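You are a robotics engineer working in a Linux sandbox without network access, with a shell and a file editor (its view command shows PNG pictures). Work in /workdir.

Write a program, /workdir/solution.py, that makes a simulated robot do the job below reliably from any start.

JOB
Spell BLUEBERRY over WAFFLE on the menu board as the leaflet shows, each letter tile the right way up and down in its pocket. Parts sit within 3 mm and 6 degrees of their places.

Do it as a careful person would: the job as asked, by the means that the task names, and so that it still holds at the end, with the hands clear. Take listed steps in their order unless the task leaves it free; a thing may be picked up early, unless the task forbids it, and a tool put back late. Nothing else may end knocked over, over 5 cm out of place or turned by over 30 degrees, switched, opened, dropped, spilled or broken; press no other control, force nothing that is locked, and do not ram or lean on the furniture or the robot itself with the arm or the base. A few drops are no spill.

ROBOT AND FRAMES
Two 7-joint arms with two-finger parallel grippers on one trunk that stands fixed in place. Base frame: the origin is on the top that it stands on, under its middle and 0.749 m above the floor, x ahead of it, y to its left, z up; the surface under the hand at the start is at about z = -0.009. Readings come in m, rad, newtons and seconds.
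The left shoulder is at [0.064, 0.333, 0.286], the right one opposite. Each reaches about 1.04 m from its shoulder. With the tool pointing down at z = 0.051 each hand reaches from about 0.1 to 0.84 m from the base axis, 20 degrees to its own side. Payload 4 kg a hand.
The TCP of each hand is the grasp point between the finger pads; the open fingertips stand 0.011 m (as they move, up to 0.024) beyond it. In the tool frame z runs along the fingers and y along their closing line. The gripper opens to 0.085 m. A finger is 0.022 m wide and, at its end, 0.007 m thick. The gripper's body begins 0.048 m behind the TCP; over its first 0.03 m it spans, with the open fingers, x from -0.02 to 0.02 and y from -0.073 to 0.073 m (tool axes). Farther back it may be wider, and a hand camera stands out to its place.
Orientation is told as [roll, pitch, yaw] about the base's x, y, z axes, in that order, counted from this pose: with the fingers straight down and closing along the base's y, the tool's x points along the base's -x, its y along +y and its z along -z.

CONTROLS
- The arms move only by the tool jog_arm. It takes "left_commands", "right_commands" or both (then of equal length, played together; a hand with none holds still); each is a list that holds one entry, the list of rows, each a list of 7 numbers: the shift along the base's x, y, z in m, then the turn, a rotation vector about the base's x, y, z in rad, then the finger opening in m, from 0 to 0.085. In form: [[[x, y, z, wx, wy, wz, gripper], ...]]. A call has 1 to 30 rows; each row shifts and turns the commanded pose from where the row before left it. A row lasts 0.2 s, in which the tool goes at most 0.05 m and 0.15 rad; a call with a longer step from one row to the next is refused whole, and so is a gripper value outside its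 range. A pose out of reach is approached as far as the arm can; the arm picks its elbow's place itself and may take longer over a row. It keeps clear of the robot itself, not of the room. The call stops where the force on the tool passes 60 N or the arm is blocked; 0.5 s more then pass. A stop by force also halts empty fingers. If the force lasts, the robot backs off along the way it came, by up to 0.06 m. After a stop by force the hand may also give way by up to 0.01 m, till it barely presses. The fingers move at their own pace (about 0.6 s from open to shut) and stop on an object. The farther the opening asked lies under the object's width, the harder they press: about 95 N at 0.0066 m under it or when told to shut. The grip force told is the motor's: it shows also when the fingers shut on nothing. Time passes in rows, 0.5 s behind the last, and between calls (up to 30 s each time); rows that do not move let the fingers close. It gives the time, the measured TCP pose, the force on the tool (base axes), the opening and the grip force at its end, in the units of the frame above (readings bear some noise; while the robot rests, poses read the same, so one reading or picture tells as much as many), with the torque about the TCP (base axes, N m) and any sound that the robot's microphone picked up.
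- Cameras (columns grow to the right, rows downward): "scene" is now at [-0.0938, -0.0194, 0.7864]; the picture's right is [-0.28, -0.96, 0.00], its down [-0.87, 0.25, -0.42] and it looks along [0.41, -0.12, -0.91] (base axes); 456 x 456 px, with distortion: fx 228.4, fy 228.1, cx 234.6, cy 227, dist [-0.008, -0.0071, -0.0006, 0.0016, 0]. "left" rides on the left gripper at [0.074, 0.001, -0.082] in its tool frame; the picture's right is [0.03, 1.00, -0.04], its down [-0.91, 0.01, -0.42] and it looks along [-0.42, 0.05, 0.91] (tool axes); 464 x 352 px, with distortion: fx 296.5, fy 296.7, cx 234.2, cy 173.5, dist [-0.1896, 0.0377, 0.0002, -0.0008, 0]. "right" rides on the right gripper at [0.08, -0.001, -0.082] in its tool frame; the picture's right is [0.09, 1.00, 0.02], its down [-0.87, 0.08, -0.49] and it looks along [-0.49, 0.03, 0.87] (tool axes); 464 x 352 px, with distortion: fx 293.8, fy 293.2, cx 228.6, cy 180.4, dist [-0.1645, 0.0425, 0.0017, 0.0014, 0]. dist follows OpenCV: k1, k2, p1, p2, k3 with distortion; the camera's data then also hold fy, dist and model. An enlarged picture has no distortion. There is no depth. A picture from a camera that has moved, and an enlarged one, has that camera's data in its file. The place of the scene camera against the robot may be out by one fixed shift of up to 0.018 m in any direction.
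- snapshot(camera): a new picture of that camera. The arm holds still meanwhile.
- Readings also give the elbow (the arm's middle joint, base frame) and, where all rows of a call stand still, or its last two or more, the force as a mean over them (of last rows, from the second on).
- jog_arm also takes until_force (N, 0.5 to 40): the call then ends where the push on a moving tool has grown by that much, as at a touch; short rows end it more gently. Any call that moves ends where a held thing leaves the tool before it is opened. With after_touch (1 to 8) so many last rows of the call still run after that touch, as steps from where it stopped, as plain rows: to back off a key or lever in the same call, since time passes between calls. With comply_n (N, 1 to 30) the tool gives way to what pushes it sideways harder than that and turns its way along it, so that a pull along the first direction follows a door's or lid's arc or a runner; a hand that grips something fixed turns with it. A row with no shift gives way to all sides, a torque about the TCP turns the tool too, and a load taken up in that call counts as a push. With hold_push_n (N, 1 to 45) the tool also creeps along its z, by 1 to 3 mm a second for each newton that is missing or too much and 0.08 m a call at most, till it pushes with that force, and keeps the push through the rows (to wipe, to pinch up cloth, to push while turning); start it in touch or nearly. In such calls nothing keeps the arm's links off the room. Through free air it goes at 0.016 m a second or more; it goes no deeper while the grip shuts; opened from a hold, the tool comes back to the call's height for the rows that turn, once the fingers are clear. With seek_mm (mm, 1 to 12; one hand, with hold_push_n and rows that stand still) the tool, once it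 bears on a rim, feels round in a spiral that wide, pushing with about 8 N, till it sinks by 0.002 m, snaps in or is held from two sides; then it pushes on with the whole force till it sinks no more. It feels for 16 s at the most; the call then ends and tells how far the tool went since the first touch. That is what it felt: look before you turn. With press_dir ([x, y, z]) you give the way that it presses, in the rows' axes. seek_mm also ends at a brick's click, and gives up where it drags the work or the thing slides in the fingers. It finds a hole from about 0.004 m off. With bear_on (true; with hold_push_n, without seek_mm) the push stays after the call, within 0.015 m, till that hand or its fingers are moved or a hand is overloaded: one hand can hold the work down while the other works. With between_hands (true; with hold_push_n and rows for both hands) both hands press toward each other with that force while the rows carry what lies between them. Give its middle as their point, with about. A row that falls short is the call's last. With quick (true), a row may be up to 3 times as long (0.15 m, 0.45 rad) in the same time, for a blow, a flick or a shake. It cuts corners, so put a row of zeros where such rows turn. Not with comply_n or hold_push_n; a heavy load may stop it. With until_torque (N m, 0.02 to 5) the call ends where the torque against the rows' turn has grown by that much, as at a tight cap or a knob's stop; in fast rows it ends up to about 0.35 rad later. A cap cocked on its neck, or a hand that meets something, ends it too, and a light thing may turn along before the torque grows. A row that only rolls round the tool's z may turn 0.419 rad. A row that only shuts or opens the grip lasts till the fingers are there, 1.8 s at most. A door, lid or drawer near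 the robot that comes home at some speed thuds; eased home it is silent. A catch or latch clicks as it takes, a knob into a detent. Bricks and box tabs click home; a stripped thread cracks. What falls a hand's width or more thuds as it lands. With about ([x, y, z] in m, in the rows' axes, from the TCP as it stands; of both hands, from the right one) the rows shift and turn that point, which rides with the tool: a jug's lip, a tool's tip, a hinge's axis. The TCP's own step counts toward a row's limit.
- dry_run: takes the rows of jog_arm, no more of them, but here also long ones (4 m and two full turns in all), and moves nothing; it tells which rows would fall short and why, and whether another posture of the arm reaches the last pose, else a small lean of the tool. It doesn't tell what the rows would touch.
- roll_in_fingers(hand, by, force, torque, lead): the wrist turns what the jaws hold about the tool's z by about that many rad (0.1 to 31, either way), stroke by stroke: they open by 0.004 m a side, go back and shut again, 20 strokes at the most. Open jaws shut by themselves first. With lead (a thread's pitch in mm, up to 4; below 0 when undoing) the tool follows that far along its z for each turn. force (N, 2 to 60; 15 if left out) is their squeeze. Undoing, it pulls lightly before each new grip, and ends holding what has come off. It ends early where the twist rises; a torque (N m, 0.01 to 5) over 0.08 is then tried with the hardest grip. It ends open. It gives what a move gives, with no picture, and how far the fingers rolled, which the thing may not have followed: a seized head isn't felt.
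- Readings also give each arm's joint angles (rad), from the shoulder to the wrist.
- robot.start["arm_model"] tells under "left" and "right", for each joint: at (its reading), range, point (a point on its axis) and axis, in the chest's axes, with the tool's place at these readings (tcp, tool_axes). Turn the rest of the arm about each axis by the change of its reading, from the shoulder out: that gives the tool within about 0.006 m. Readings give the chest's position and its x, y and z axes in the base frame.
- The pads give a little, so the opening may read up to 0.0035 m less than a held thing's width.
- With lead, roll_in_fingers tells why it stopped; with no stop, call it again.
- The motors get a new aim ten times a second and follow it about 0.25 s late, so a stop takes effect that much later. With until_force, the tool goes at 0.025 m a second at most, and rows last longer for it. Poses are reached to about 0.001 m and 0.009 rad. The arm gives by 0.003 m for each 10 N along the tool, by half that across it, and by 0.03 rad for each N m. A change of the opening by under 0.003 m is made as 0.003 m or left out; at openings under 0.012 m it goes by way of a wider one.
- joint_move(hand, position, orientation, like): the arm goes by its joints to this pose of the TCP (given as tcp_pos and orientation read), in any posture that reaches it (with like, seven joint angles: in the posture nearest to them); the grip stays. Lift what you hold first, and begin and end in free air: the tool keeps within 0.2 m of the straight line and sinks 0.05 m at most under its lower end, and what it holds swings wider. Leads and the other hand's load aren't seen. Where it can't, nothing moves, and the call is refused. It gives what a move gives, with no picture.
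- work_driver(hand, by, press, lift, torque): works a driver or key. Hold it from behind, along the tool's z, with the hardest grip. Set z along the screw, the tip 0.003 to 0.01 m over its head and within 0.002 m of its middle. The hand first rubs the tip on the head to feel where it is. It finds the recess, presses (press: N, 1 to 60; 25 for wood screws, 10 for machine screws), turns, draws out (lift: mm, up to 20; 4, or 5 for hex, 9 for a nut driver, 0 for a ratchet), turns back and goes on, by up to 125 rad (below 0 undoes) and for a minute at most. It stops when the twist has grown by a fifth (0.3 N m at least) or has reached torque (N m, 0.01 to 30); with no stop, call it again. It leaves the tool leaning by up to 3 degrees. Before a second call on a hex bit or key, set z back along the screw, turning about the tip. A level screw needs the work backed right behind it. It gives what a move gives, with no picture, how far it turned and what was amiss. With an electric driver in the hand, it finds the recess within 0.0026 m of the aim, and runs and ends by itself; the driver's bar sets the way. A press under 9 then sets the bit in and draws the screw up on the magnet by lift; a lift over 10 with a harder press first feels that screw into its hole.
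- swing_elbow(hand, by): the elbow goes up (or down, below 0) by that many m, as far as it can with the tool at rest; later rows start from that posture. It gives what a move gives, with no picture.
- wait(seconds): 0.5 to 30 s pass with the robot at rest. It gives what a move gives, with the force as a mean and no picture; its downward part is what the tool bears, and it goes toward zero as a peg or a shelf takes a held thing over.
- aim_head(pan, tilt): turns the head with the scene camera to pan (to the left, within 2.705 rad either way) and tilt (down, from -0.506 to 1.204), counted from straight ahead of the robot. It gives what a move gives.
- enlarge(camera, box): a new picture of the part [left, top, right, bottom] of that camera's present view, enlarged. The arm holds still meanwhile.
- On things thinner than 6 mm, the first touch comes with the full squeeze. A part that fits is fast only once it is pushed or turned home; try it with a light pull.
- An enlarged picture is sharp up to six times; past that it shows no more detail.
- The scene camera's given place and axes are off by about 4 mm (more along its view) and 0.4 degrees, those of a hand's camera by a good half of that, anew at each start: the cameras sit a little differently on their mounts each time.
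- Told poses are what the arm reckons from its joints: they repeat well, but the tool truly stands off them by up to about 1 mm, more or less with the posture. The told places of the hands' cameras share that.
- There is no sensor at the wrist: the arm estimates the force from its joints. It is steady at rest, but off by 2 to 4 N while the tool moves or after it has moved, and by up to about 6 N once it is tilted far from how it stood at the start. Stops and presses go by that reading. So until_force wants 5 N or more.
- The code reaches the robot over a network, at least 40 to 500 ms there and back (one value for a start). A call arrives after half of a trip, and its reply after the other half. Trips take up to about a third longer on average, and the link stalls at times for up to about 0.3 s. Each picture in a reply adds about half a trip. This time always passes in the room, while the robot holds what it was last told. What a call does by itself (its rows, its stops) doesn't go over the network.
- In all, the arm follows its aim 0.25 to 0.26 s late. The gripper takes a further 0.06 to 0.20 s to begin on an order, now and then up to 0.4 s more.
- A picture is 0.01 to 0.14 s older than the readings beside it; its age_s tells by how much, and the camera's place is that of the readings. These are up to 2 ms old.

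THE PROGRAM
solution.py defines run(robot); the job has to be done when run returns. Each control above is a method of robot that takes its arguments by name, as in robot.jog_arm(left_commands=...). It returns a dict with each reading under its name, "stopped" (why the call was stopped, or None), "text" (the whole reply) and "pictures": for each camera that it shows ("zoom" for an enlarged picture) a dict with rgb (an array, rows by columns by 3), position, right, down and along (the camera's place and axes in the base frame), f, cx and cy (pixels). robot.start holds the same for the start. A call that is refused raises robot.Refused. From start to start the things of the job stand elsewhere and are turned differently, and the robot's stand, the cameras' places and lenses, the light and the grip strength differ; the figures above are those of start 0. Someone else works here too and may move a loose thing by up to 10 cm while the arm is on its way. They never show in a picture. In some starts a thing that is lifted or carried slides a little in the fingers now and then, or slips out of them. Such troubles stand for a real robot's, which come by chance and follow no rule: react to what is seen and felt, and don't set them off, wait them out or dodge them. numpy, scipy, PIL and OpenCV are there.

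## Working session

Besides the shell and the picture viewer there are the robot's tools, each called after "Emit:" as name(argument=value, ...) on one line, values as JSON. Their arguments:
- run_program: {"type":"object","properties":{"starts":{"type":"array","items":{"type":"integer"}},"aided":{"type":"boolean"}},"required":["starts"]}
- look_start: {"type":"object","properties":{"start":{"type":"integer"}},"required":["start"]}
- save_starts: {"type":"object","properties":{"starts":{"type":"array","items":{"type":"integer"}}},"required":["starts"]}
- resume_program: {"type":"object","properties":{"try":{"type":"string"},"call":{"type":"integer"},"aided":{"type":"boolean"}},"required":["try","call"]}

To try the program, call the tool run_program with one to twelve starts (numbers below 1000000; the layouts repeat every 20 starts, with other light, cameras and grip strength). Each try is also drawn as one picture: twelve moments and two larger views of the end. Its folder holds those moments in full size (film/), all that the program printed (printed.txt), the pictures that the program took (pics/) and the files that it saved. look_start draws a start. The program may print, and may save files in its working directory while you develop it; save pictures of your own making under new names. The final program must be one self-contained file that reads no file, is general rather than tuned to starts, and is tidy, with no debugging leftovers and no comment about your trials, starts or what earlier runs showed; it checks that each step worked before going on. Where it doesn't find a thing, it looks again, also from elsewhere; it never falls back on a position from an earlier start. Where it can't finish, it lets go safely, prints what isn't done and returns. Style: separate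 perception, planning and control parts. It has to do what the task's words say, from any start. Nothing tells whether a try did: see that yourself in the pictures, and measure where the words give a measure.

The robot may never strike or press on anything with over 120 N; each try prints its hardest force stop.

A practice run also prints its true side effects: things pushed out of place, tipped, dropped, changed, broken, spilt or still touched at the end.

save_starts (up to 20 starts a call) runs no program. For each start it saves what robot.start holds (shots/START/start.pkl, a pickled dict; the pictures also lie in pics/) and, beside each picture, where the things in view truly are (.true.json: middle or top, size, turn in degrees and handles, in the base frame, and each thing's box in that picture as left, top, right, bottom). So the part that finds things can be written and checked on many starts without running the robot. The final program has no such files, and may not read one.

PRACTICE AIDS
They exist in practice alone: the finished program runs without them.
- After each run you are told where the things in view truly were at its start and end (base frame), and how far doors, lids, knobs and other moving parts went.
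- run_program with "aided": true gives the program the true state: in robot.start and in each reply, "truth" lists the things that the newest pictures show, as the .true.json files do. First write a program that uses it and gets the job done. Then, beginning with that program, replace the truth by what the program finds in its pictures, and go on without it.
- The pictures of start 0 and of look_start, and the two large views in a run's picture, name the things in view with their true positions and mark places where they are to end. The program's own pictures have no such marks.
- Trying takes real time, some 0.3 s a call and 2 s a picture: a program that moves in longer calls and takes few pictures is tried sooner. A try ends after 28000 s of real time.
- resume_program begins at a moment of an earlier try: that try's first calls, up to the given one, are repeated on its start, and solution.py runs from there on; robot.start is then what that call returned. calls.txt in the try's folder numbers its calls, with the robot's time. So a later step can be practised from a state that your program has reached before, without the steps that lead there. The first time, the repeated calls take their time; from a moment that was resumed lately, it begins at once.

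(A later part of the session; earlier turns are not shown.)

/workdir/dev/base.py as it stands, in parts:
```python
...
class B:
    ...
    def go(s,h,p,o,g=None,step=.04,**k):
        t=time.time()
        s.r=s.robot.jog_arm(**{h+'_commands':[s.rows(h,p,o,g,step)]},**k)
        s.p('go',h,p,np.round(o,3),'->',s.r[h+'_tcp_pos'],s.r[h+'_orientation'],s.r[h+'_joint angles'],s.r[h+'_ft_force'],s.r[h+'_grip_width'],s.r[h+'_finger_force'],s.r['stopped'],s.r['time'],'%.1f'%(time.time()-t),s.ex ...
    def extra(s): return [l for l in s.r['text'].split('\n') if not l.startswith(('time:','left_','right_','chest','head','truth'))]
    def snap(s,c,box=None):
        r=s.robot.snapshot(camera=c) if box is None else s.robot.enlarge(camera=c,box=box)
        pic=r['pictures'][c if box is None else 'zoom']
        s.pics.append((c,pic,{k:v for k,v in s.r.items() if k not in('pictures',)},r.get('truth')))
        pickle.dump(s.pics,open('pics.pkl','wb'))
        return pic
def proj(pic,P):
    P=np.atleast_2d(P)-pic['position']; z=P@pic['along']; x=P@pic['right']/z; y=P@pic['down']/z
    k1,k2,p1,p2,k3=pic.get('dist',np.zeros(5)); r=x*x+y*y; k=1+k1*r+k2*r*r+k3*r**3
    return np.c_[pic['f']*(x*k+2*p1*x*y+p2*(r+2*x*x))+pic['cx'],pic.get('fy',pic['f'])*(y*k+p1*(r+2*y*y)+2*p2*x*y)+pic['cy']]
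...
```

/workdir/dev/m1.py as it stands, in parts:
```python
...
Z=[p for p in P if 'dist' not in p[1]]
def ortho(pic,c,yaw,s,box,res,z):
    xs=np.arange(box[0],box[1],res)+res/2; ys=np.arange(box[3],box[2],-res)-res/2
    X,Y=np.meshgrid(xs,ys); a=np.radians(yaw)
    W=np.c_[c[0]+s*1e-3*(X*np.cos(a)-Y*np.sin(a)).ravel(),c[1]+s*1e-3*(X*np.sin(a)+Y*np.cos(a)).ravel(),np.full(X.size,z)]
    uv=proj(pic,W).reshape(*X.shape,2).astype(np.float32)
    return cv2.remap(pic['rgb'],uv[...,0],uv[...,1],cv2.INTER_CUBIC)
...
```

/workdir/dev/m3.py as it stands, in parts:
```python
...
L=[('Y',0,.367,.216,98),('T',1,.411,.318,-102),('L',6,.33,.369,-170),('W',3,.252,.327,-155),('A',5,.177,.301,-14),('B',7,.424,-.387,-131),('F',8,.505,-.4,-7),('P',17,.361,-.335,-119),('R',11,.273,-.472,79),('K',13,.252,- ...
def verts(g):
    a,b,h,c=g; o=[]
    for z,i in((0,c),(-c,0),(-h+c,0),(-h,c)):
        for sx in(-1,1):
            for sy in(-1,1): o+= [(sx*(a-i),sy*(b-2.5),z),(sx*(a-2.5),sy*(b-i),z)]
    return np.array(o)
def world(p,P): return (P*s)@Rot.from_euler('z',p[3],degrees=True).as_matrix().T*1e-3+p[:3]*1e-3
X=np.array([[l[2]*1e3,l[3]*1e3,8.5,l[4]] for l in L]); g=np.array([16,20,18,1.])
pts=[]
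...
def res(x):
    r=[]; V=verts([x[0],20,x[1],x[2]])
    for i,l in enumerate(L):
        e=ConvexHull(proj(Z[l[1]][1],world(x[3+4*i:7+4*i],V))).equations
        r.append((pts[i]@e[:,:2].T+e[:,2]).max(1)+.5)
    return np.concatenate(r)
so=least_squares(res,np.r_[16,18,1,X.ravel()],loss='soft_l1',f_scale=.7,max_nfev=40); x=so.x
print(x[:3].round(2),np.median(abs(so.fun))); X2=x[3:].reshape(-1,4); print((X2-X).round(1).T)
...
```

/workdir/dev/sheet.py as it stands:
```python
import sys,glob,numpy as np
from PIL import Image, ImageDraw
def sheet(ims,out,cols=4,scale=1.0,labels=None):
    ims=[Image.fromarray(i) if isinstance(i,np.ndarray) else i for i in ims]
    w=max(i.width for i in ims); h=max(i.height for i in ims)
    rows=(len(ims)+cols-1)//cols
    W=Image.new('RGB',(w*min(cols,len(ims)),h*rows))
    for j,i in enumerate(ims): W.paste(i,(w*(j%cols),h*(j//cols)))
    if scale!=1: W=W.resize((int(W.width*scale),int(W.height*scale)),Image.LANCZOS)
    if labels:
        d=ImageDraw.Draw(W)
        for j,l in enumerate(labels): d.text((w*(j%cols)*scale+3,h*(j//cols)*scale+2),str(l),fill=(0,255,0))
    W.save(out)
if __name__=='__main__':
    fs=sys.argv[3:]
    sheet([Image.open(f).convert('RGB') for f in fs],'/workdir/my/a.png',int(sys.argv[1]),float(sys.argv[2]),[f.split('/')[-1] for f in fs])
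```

View /workdir/my/a.png

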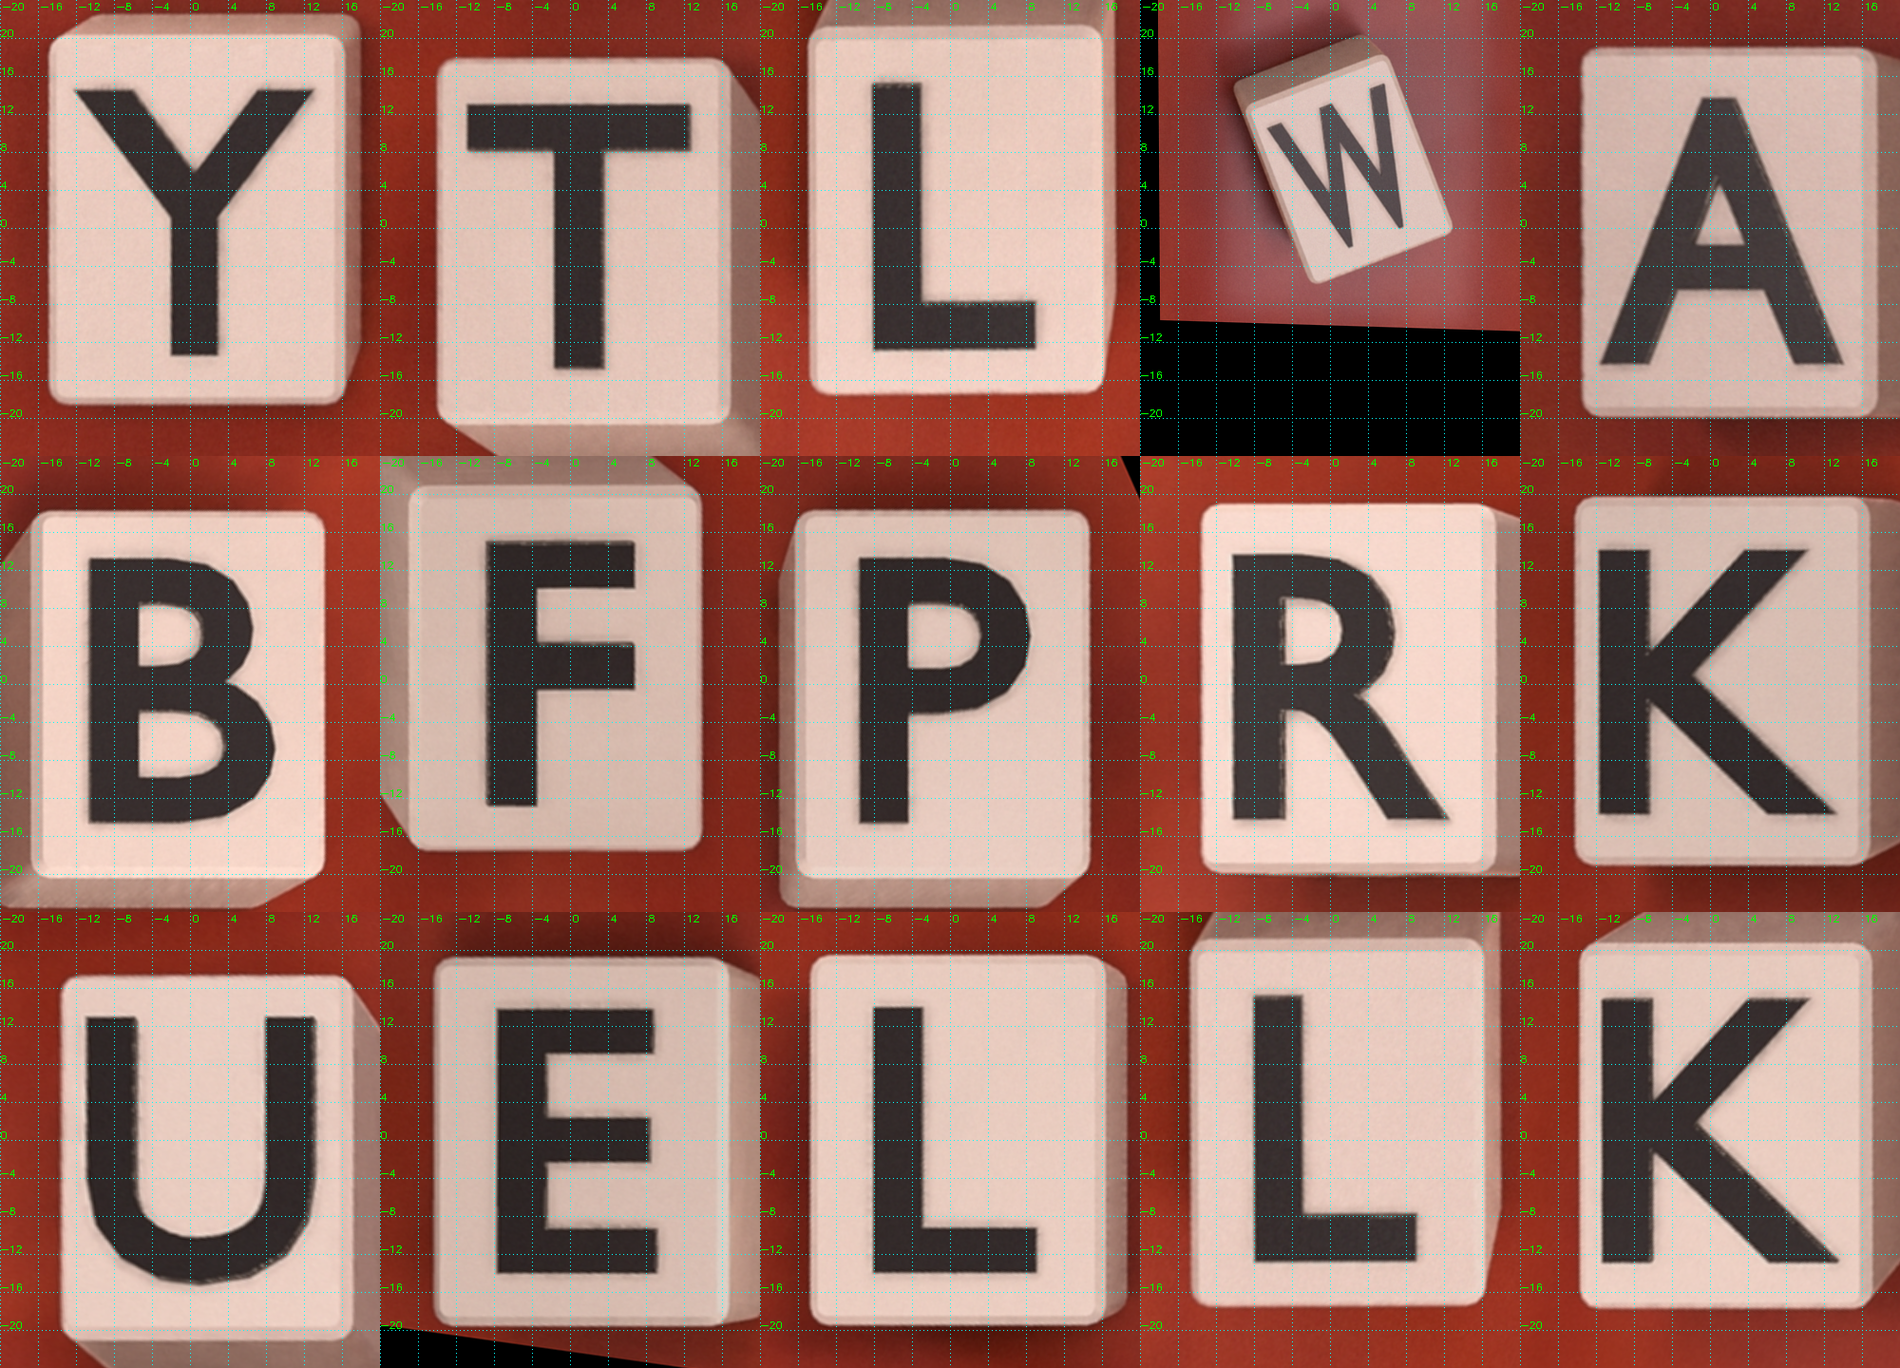

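```bash
cd /workdir && python3 - <<'EOF'
s=open('dev/m3.py').read()
a=s.index("so=least_squares")
s=s[:a]+'''
def hullpts(i,p):
    pic=Z[L[i][1]][1]; uv=proj(pic,world(p,verts([16,20,18,1]))); h=uv[ConvexHull(uv).vertices]; G=cv2.GaussianBlur(pic['rgb'].astype(np.float32),(0,0),.8)[...,1]; o=[]
    for a,b in zip(h,np.roll(h,-1,0)):
        l=np.linalg.norm(b-a)
        if l<25: continue
        n=np.array([b[1]-a[1],a[0]-b[0]])/l
        for t in np.arange(6,l-6,4):
            q=a+(b-a)*t/l+np.arange(-RE,RE,.25)[:,None]*n; d=-gaussian_filter1d(map_coordinates(G,[q[:,1],q[:,0]],order=1),2,order=1,mode='nearest'); o.append(q[d.argmax()]-.5*n)
    return np.array(o)
RE=22; pts[3]=hullpts(3,X[3]+[1.5,0,0,0])
x=np.r_[16,18,1,X.ravel()]
for it in range(3):
    so=least_squares(lambda x:np.r_[res(x),(x[:3]-[16,18,1])*(300 if it<2 else 1)],x,loss='soft_l1',f_scale=.7,max_nfev=40) if it==2 else least_squares(lambda y:res(np.r_[16,18,1,y]),x[3:],loss='soft_l1',f_scale=.7,max_nfev=40)
    x=so.x if it==2 else np.r_[16,18,1,so.x]
    RE=5; pts=[hullpts(i,x[3+4*i:7+4*i]) for i in range(len(L))]
print(x[:3].round(2),np.median(abs(so.fun))); X2=x[3:].reshape(-1,4); print((X2-X).round(1).T)
ims=[]; O={}
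for i,l in enumerate(L):
    p=X2[i]; box=(-20,20,-24,24); im=ortho(Z[l[1]][1],p[:2]*1e-3,p[3],s,box,.05,p[2]*1e-3)
    g=cv2.GaussianBlur(im[...,1].astype(np.float32),(0,0),1); sub=g[120:-120,110:-110]; th=(np.percentile(sub,10)+np.percentile(sub,80))/2
    m=np.zeros(g.shape,np.uint8); m[120:-120,110:-110]=sub<th
    cs=[c for c in cv2.findContours(m,cv2.RETR_CCOMP,cv2.CHAIN_APPROX_NONE)[0] if cv2.contourArea(c)>1500]
    polys=[]
    for c in cs:
        ap=cv2.approxPolyDP(c,5,True)[:,0]; c=c[:,0]; ix=[int(np.argmin(np.abs(c-a).sum(1))) for a in ap]; lines=[]
        for a,b in zip(ix,ix[1:]+ix[:1]):
            seg=np.roll(c,-a,0)[:(b-a)%len(c)]
            if len(seg)<14: continue
            seg=seg[len(seg)//7:-len(seg)//7].astype(float); mu=seg.mean(0); n=np.linalg.svd(seg-mu,full_matrices=False)[2][1]; lines.append((n,n@mu,c[b]))
        v=[]
        for (n1,d1,e),(n2,d2,_) in zip(lines,lines[1:]+lines[:1]):
            q=np.linalg.solve([n1,n2],[d1,d2]); v.append(q if np.linalg.norm(q-e)<25 else e)
        v=np.array(v,float); polys.append(np.c_[(v[:,0]+.5)*.05-20,24-(v[:,1]+.5)*.05]); cv2.polylines(im,[v.round().astype(np.int32)],True,(0,255,0),2)
    al=np.vstack(polys); print(l[0],al.min(0).round(2),al.max(0).round(2),((al.min(0)+al.max(0))/2).round(2),[len(p) for p in polys])
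    O.setdefault(l[0],polys); ims.append(im)
pickle.dump(O,open('my/glyphs.pkl','wb'))
sheet(ims,'my/a.png',8,.25)
'''
open('dev/m3.py','w').write(s)
EOF
python3 dev/m3.py
```

```text
[16.03 17.87  1.27] 0.13792219797466032
[[ 2.9  2.8  1.3  2.3  2.6 -1.5 -2.4 -1.9 -1.9 -1.5 -0.3 -1.8 -1.8  2.7 -1.4]
 [-0.2 -0.6  3.1  2.9  3.2  0.3  1.3  0.   1.3  0.5  0.4  0.  -0.4 -1.1  1.4]
 [ 2.5  3.5  3.1  2.   2.6  2.9  3.1  2.7  2.5  2.5  3.2  2.5  2.4  3.   3. ]
 [ 0.2  0.3  0.5 -0.1 -0.   0.3  0.  -0.4 -0.6  0.3 -0.2  0.   0.   0.6  0.2]]
Y [-12.96 -14.33] [12.86 14.25] [-0.05 -0.04] [10]
T [-12.18 -14.25] [12.01 14.4 ] [-0.08  0.08] [9]
L [ -8.81 -14.48] [ 8.73 14.35] [-0.04 -0.07] [6]
W [-13.02 -14.79] [13.06 14.54] [ 0.02 -0.12] [16]
A [-13.3  -14.39] [12.91 14.27] [-0.19 -0.06] [9, 4]
B [ -9.98 -14.17] [10.15 14.4 ] [0.08 0.11] [17, 10, 9]
F [ -7.94 -14.47] [ 8.13 14.22] [ 0.1  -0.13] [11]
P [ -9.18 -14.23] [ 9.3  14.42] [0.06 0.1 ] [12, 8]
R [-11.83 -14.33] [11.29 14.3 ] [-0.27 -0.01] [18, 8]
K [-12.92 -14.29] [12.72 14.23] [-0.1  -0.03] [11]
U [-12.56 -14.38] [12.27 14.68] [-0.14  0.15] [23]
E [ -8.76 -14.23] [ 8.59 14.25] [-0.08  0.01] [12]
L [ -8.87 -14.27] [ 8.72 14.27] [-0.08  0.  ] [6]
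L [ -8.78 -14.5 ] [ 8.72 14.28] [-0.03 -0.11] [6]
K [-12.94 -14.39] [12.93 14.22] [-0.   -0.08] [13]
```

View /workdir/my/a.png

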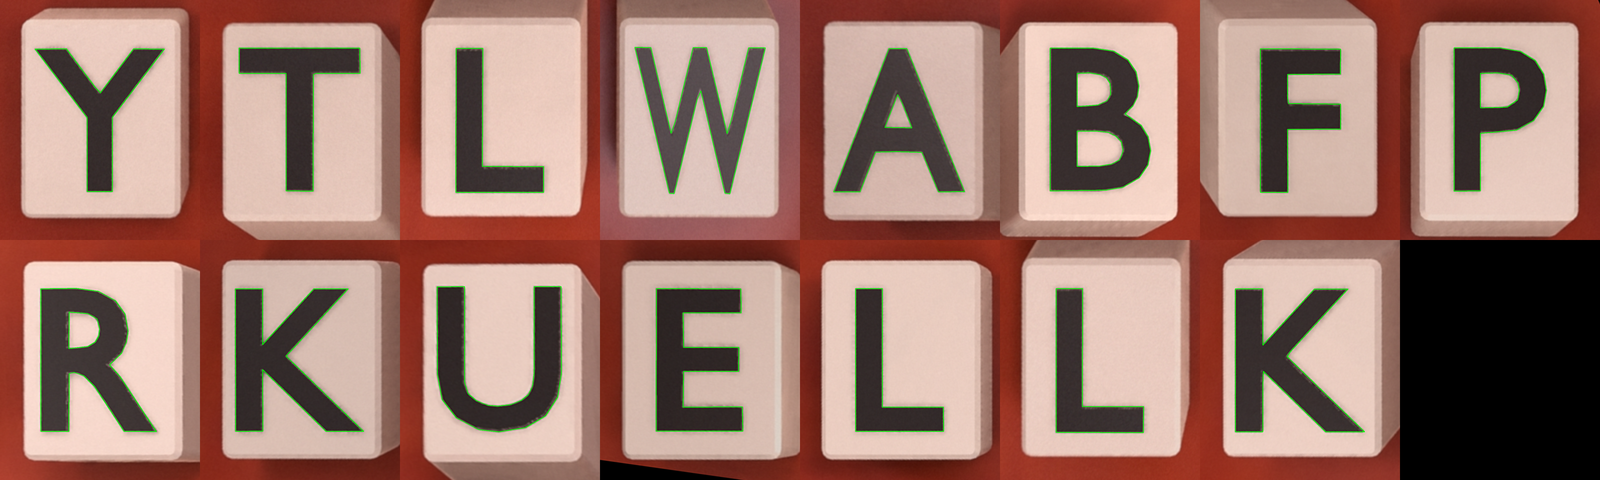

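```bash
cd /workdir && cat dev/base.py - > solution.py <<'EOF'
def run(robot):
    b=B(robot); H=np.pi/2; h='right'
    def raw(rows,tag='',**k):
        p0=np.array(b.r[h+'_tcp_pos']); o0=np.array(b.r[h+'_orientation']); t0=b.r['time']
        b.r=robot.jog_arm(right_commands=[[list(map(float,r))+[b.g[h]] for r in rows]],**k)
        b.p(tag,(np.sum(rows,0)*1e3).round(1),'->',((b.r[h+'_tcp_pos']-p0)*1e3).round(1),((b.r[h+'_orientation']-o0)*1e3).round(0),'z',b.r[h+'_tcp_pos'][2],b.r[h+'_ft_force'],b.r[h+'_grip_width'],b.r[h+'_finger_force'],b.r['stopped'],round(b.r['time']-t0,1),[e for e in b.extra() if 'allow' not in e])
    b.go(h,[.33,-.15,.3],[0,0,-.5]); b.go(h,[.17,-.04,.2],[0,0,-H]); b.go(h,[.17,-.04,.04],[0,0,-H])
    Z=[0]*6
    raw([Z]);raw([Z])
    for d in (.3,.3,.3,-.3,-.3,-.3,1,-1): raw([[d*1e-3,0,0,0,0,0]])
    for d in (.5,.5,-.5,-.5): raw([[0,d*1e-3,0,0,0,0],Z,Z])
    for d in (5,-5): raw([[0,0,0,0,0,d*1e-3],Z,Z])
    for d in (5,-5): raw([[0,0,0,d*1e-3,0,0],Z,Z])
    for d in (20,-20,20,-20): raw([[0,0,d*1e-3,0,0,0]])
    for d in (20,-20): raw([[0,0,d*1e-3,0,0,0],Z,Z])
    for g in (.07,.05,.04,.03):
        b.g[h]=g; raw([Z]); raw([[0,0,-.002,0,0,0]]*25,'touch',until_force=6); raw([Z,Z]); raw([[0,0,.001,0,0,0],Z,Z]);raw([[0,0,.001,0,0,0],Z,Z]); raw([[0,0,.012,0,0,0]])
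    b.go(h,[.17,-.04,.08],[0,0,-H])
    s=.9505; a=np.radians(-86.4)
    for k,(x,y,yaw) in enumerate([(.424,-.387,-131),(.33,-.394,99),(.4,-.268,-175)]):
        t=np.radians(yaw); ty=t; py=a
        if k==1: ty=t-np.pi; py=a-np.pi
        b.go(h,[x,y,.07],[0,0,ty],g=.05); b.snap(h)
        b.go(h,[x,y,.022],[0,0,ty],step=.01); b.snap(h)
        b.g[h]=[.036,.034,.028][k]; raw([Z],'grip'); b.snap(h)
        b.go(h,[x,y,.07],[0,0,ty]); b.snap(h)
        P=np.array([.3287,-.0338])+s*1e-3*np.array([[np.cos(a),-np.sin(a)],[np.sin(a),np.cos(a)]])@[(k-4)*39,18]
        b.go(h,[.33,-.1,.07],[0,0,(ty+py)/2])
        b.go(h,[*P,.06],[0,0,py]); b.snap(h)
        b.go(h,[*P,.047],[0,0,py]); b.snap(h)
        raw([[0,0,-.002,0,0,0]]*10,'place',until_force=6); b.snap(h)
        b.g[h]=.046; raw([Z],'open'); raw([[0,0,.01,0,0,0]]*4); b.snap(h)
EOF
```

```text
(no output)
```

Emit:
run_program(starts=[3], aided=true)

```text
start 3: the program ran to its end; ended at 112 s after 106 calls; force stops 0; side effects: none; picture: runs/007_start3/film.png
truly, at the start (base frame, m): menu board middle [0.329, -0.034, 0.002], turned -86.0 degrees; letter b tile middle [0.424, -0.387, 0.0], turned -131.0 degrees; letter l tile middle [0.33, -0.394, 0.0], turned 99.0 degrees; letter u tile middle [0.182, -0.351, 0.0], turned 79.0 degrees; letter e tile middle [0.157, -0.22, 0.0], turned -71.0 degrees; letter b tile middle [0.154, 0.113, 0.0], turned 176.0 degrees; letter e tile middle [0.245, 0.42, 0.0], turned 32.0 degrees; letter r tile middle [0.273, -0.472, 0.0], turned 79.0 degrees; letter r tile middle [0.548, 0.275, 0.0], turned 114.0 degrees; letter y tile middle [0.367, 0.216, 0.0], turned 98.0 degrees; letter w tile middle [0.252, 0.327, 0.0], turned -155.0 degrees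; letter a tile middle [0.177, 0.301, 0.0], turned -14.0 degrees; letter f tile middle [0.57, 0.127, 0.0], turned 45.0 degrees; letter f tile middle [0.505, -0.4, 0.0], turned -7.0 degrees; letter l tile middle [0.33, 0.369, 0.0], turned -170.0 degrees; letter e tile middle [0.4, -0.268, 0.0], turned -175.0 degrees
truly, at the end (base frame, m): menu board middle [0.329, -0.034, 0.002], turned -86.0 degrees; letter b tile middle [0.337, 0.111, 0.018], turned -86.0 degrees; letter l tile middle [0.339, 0.078, 0.014], turned -87.0 degrees; letter u tile middle [0.182, -0.351, 0.0], turned 79.0 degrees; letter e tile middle [0.157, -0.22, 0.0], turned -71.0 degrees; letter b tile middle [0.154, 0.113, 0.0], turned 176.0 degrees; letter e tile middle [0.245, 0.42, 0.0], turned 32.0 degrees; letter r tile middle [0.273, -0.472, 0.0], turned 79.0 degrees; letter r tile middle [0.548, 0.275, 0.0], turned 114.0 degrees; letter y tile middle [0.367, 0.216, 0.0], turned 98.0 degrees; letter w tile middle [0.252, 0.327, 0.0], turned -155.0 degrees; letter a tile middle [0.177, 0.301, 0.0], turned -14.0 degrees; letter f tile middle [0.57, 0.127, 0.0], turned 45.0 degrees; letter f tile middle [0.505, -0.4, 0.0], turned -7.0 degrees; letter l tile middle [0.33, 0.369, 0.0], turned -170.0 degrees; letter e tile middle [0.342, 0.042, 0.014], turned -87.0 degrees
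```

```bash
cd /workdir && sed 's/\["right joints allow[^"]*"\]//; s/  */ /g; s/0\. /0 /g' runs/007_start3/log.txt | grep -v '^go' | cut -c1-260; python3 dev/sheet.py 6 0.7 $(ls runs/007_start3/pics/*.png | grep -v 000_)
```

```text
 [0 0 0 0 0 0.] -> [ 0.2 -0.1 0.6] [0 2. 0.] z 0.0404 [0.7, -1.0, 1.0] 0.0851 0.1 None 0.8 []
 [0 0 0 0 0 0.] -> [0 0.1 0.1] [0 0 0.] z 0.0405 [0.7, -1.1, 0.9] 0.0851 0.2 None 0.7 []
 [0.3 0 0 0 0 0 ] -> [ 0 -0.1 0 ] [0 0 0.] z 0.0405 [0.7, -1.0, 0.9] 0.0851 0.1 None 0.8 []
 [0.3 0 0 0 0 0 ] -> [0 0 0.] [0 0 0.] z 0.0405 [0.7, -1.1, 0.9] 0.0851 0.0 None 0.7 []
 [0.3 0 0 0 0 0 ] -> [1.1 0 0.1] [0 0 0.] z 0.0406 [0.3, -1.3, 0.6] 0.0851 0.1 None 0.8 []
 [-0.3 0 0 0 0 0 ] -> [-0.1 -0.1 -0.1] [0 0 0.] z 0.0405 [0.3, -1.3, 0.6] 0.0851 0.1 None 0.8 []
 [-0.3 0 0 0 0 0 ] -> [-1.1 0 0.1] [0 0 0.] z 0.0406 [0.8, -1.6, 0.2] 0.0851 0.0 None 0.7 []
 [-0.3 0 0 0 0 0 ] -> [0.1 0.1 0 ] [0 0 0.] z 0.0406 [0.8, -1.6, 0.2] 0.0851 0.0 None 0.8 []
 [1. 0 0 0 0 0.] -> [0.9 0.1 0 ] [0 0 0.] z 0.0406 [0.7, -1.7, 0.1] 0.0851 0.1 None 0.7 []
 [-1. 0 0 0 0 0.] -> [-0.9 -0.3 -0.2] [0 0 0.] z 0.0404 [0.8, -1.7, 0.5] 0.0851 0.1 None 0.8 []
 [0 0.5 0 0 0 0 ] -> [0.1 0.1 0 ] [0 0 0.] z 0.0404 [0.8, -1.7, 0.5] 0.0851 0.0 None 1.1 []
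 [0 0.5 0 0 0 0 ] -> [-0.2 1.2 -0.1] [0 0 0.] z 0.0403 [0.5, -0.6, 0.4] 0.0851 0.1 None 1.2 []
 [ 0 -0.5 0 0 0 0 ] -> [0.1 0 0.1] [0 0 0.] z 0.0404 [0.6, -0.6, 0.4] 0.0851 0.1 None 1.1 []
 [ 0 -0.5 0 0 0 0 ] -> [ 0.2 -1. -0.1] [0 0 0.] z 0.0403 [0.5, -0.8, -0.1] 0.0851 0.1 None 1.2 []
 [0 0 0 0 0 5.] -> [-0.1 -0.1 0 ] [0 0 0.] z 0.0403 [0.6, -0.7, -0.1] 0.0851 0.0 None 1.1 []
 [ 0 0 0 0 0 -5.] -> [0 0 0.] [0 0 0.] z 0.0403 [0.6, -0.7, -0.1] 0.0851 0.0 None 1.2 []
 [0 0 0 5. 0 0.] -> [0 0 0.] [0 0 0.] z 0.0403 [0.6, -0.8, -0.1] 0.0851 0.1 None 1.2 []
 [ 0 0 0 -5. 0 0.] -> [0 0 0.] [0 0 0.] z 0.0403 [0.5, -0.8, -0.1] 0.0851 0.0 None 1.1 []
 [ 0 0 20 0 0 0.] -> [-0.4 -0.7 20.6] [-1. 2. 0.] z 0.0609 [-0.6, -0.6, -0.9] 0.0851 0.2 None 0.8 []
 [ 0 0 -20 0 0 0.] -> [ 0.2 1. -20.7] [ 0 -2. 1.] z 0.0402 [0.9, -1.2, 0.8] 0.0851 0.1 None 0.7 []
 [ 0 0 20 0 0 0.] -> [ 0.1 -0.6 20.2] [0 0 0.] z 0.0604 [0.9, 1.0, 0.2] 0.0851 0.1 None 0.8 []
 [ 0 0 -20 0 0 0.] -> [ -0.1 -0.1 -20.4] [0 0 0.] z 0.04 [1.1, -0.5, 0.0] 0.0851 0.0 None 0.7 []
 [ 0 0 20 0 0 0.] -> [ 0 0.1 21. ] [0 0 0.] z 0.061 [0.2, 0.2, -0.7] 0.0851 0.0 None 1.2 []
 [ 0 0 -20 0 0 0.] -> [ 0.1 0.6 -20.4] [0 0 0.] z 0.0406 [0.3, -0.5, 0.2] 0.0851 0.1 None 1.1 []
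 [0 0 0 0 0 0.] -> [0 0 0.] [0 0 0.] z 0.0406 [0.3, -0.4, 0.2] 0.0704 0.1 None 1.0 []
touch [ 0 0 -50 0 0 0.] -> [ -0.3 0.1 -32.6] [2. 0 0.] z 0.008 [0.6, -0.7, 1.1] 0.0704 0.0 stopped in row 19 (right hand): the force on the tool changed by as much as was asked; the commanded pose now lies on the row's line, as far along as the tool got 4.4 ["
 [0 0 0 0 0 0.] -> [0.1 0 0.1] [0 0 0.] z 0.0081 [0.6, -0.7, 0.9] 0.0704 0.3 None 0.9 []
 [0 0 1. 0 0 0.] -> [ 0 -0.2 0.8] [-2. 0 0.] z 0.0089 [0.8, -0.8, 0.3] 0.07 0.1 None 1.2 []
 [0 0 1. 0 0 0.] -> [-0.4 0.1 1. ] [0 0 0.] z 0.0099 [0.6, -0.7, -0.2] 0.07 0.0 None 1.1 []
 [ 0 0 12. 0 0 0.] -> [ 0.2 -0.4 11.6] [ 1. 2. -1.] z 0.0215 [0.7, 0.0, -1.0] 0.0704 0.0 None 0.8 []
 [0 0 0 0 0 0.] -> [ 0 -0.1 0 ] [ 0 -2. 1.] z 0.0215 [0.7, 0.0, -1.1] 0.0504 0.0 None 0.9 []
touch [ 0 0 -50 0 0 0.] -> [-0.2 0.3 -8.8] [1. 0 0.] z 0.0127 [1.0, -0.8, 0.5] 0.0504 0.1 stopped in row 7 (right hand): the force on the tool changed by as much as was asked; the commanded pose now lies on the row's line, as far along as the tool got 2.0 ["st
 [0 0 0 0 0 0.] -> [0 0 0.] [-1. 0 0.] z 0.0127 [1.0, -0.9, 0.5] 0.05 0.1 None 0.9 []
 [0 0 1. 0 0 0.] -> [0.3 0.1 0.9] [0 0 0.] z 0.0136 [1.6, -1.2, -0.8] 0.0504 0.1 None 1.2 []
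 [0 0 1. 0 0 0.] -> [0 0.1 1.1] [0 0 0.] z 0.0147 [1.0, -0.9, -0.7] 0.0504 0.0 None 1.1 []
 [ 0 0 12. 0 0 0.] -> [-0.3 -0.8 12.1] [0 0 0.] z 0.0268 [1.2, -0.4, -2.0] 0.0504 0.1 None 0.8 []
 [0 0 0 0 0 0.] -> [0 0.1 0 ] [0 0 0.] z 0.0268 [1.2, -0.3, -2.0] 0.0403 0.1 None 1.0 []
touch [ 0 0 -50 0 0 0.] -> [ 0.3 0.7 -12.4] [0 0 0.] z 0.0144 [0.7, 0.5, 0.8] 0.0403 0.1 stopped in row 8 (right hand): the force on the tool changed by as much as was asked; the commanded pose now lies on the row's line, as far along as the tool got 2.2 ["sto
 [0 0 0 0 0 0.] -> [0.1 0.1 0 ] [0 0 0.] z 0.0144 [0.8, 0.5, 0.5] 0.0403 0.2 None 0.9 []
 [0 0 1. 0 0 0.] -> [-0.1 0 0.9] [-1. 2. -1.] z 0.0153 [0.7, 0.6, -0.3] 0.0403 0.0 None 1.2 []
 [0 0 1. 0 0 0.] -> [ 0 -0.1 1. ] [ 0 -2. 1.] z 0.0163 [0.8, 0.1, -0.2] 0.0403 0.1 None 1.1 []
 [ 0 0 12. 0 0 0.] -> [ 0.1 -0.1 12.4] [ 0 2. -1.] z 0.0287 [0.0, -0.1, -1.1] 0.0403 0.1 None 0.8 []
 [0 0 0 0 0 0.] -> [0 0 0.] [0 0 0.] z 0.0287 [-0.1, -0.3, -1.2] 0.0304 0.2 None 0.9 []
touch [ 0 0 -50 0 0 0.] -> [ 0.1 0.2 -13.3] [2. 0 0.] z 0.0154 [0.8, -0.3, 0.4] 0.0304 0.0 stopped in row 8 (right hand): the force on the tool changed by as much as was asked; the commanded pose now lies on the row's line, as far along as the tool got 2.3 ["s
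 [0 0 0 0 0 0.] -> [ 0 -0.2 0 ] [-2. 0 0.] z 0.0154 [0.9, -0.6, 0.2] 0.0304 0.1 None 1.0 []
 [0 0 1. 0 0 0.] -> [0 0 0.8] [0 0 0.] z 0.0162 [0.9, -0.5, 0.0] 0.0304 0.1 None 1.1 []
 [0 0 1. 0 0 0.] -> [-0.1 0 1.3] [0 0 0.] z 0.0175 [1.2, -0.1, -0.7] 0.0304 0.0 None 1.2 []
 [ 0 0 12. 0 0 0.] -> [ 0 -0.6 12. ] [0 0 0.] z 0.0295 [1.1, 0.4, -0.1] 0.0304 0.1 None 0.8 []
grip [0 0 0 0 0 0.] -> [0.2 0.1 0.3] [0 2. 0.] z 0.0223 [0.1, -0.4, -0.2] 0.038 16.6 None 1.3 []
place [ 0 0 -20 0 0 0.] -> [ 0.1 0.8 -16.2] [-1. 0 0.] z 0.0422 [0.1, -0.4, -0.2] 0.038 16.6 stopped in row 10 (right hand): the force on the tool changed by as much as was asked; the commanded pose now lies on the row's line, as far along as the tool got 2.9 
open [0 0 0 0 0 0.] -> [-0.2 -1.2 0.1] [0 0 0.] z 0.0423 [0.2, 0.2, -0.3] 0.0464 0.1 None 1.1 []
 [ 0 0 40 0 0 0.] -> [ 0.2 0.2 16.8] [1. 2. 0.] z 0.0591 [-0.3, -0.3, -2.2] 0.0464 0.1 None 0.9 ['right hand out of reach, approached as far as the arm can: row 2 (row 2: the arm would meet the other arm; short by 0.004 m and 0.0 rad)']
grip [0 0 0 0 0 0.] -> [ 0.4 -0.1 0.9] [-6. 0 1.] z 0.0222 [0.9, -0.5, -0.6] 0.038 17.5 None 1.2 []
place [ 0 0 -20 0 0 0.] -> [-0.3 0.3 -9.9] [ 0 0 -2.] z 0.0364 [-0.1, -0.8, 1.1] 0.038 17.3 stopped in row 8 (right hand): the force on the tool changed by as much as was asked; the commanded pose now lies on the row's line, as far along as the tool got 2.4 ["
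open [0 0 0 0 0 0.] -> [0 0 0.] [0 0 0.] z 0.0364 [-0.1, -0.6, 0.8] 0.0464 0.0 None 1.0 []
 [ 0 0 40 0 0 0.] -> [ 0.1 -0.2 40.7] [-2. -2. 2.] z 0.0771 [0.0, -0.3, -0.5] 0.0464 0.0 None 1.4 []
grip [0 0 0 0 0 0.] -> [0.2 0 0.3] [0 2. 0.] z 0.0226 [0.2, 0.7, 0.8] 0.038 38.9 None 1.3 []
place [ 0 0 -20 0 0 0.] -> [ 0 0.2 -9.4] [0 0 0.] z 0.0368 [-0.4, 0.8, 1.2] 0.038 38.4 stopped in row 8 (right hand): the force on the tool changed by as much as was asked; the commanded pose now lies on the row's line, as far along as the tool got 2.1 ["stopp
open [0 0 0 0 0 0.] -> [-0.1 0 -0.1] [0 0 0.] z 0.0367 [-0.3, 1.0, 0.6] 0.0461 0.1 None 1.1 []
 [ 0 0 40 0 0 0.] -> [-0.4 -0.4 39.8] [0 2. 0.] z 0.0765 [0.9, -0.9, -1.9] 0.0461 0.1 None 1.3 []
```

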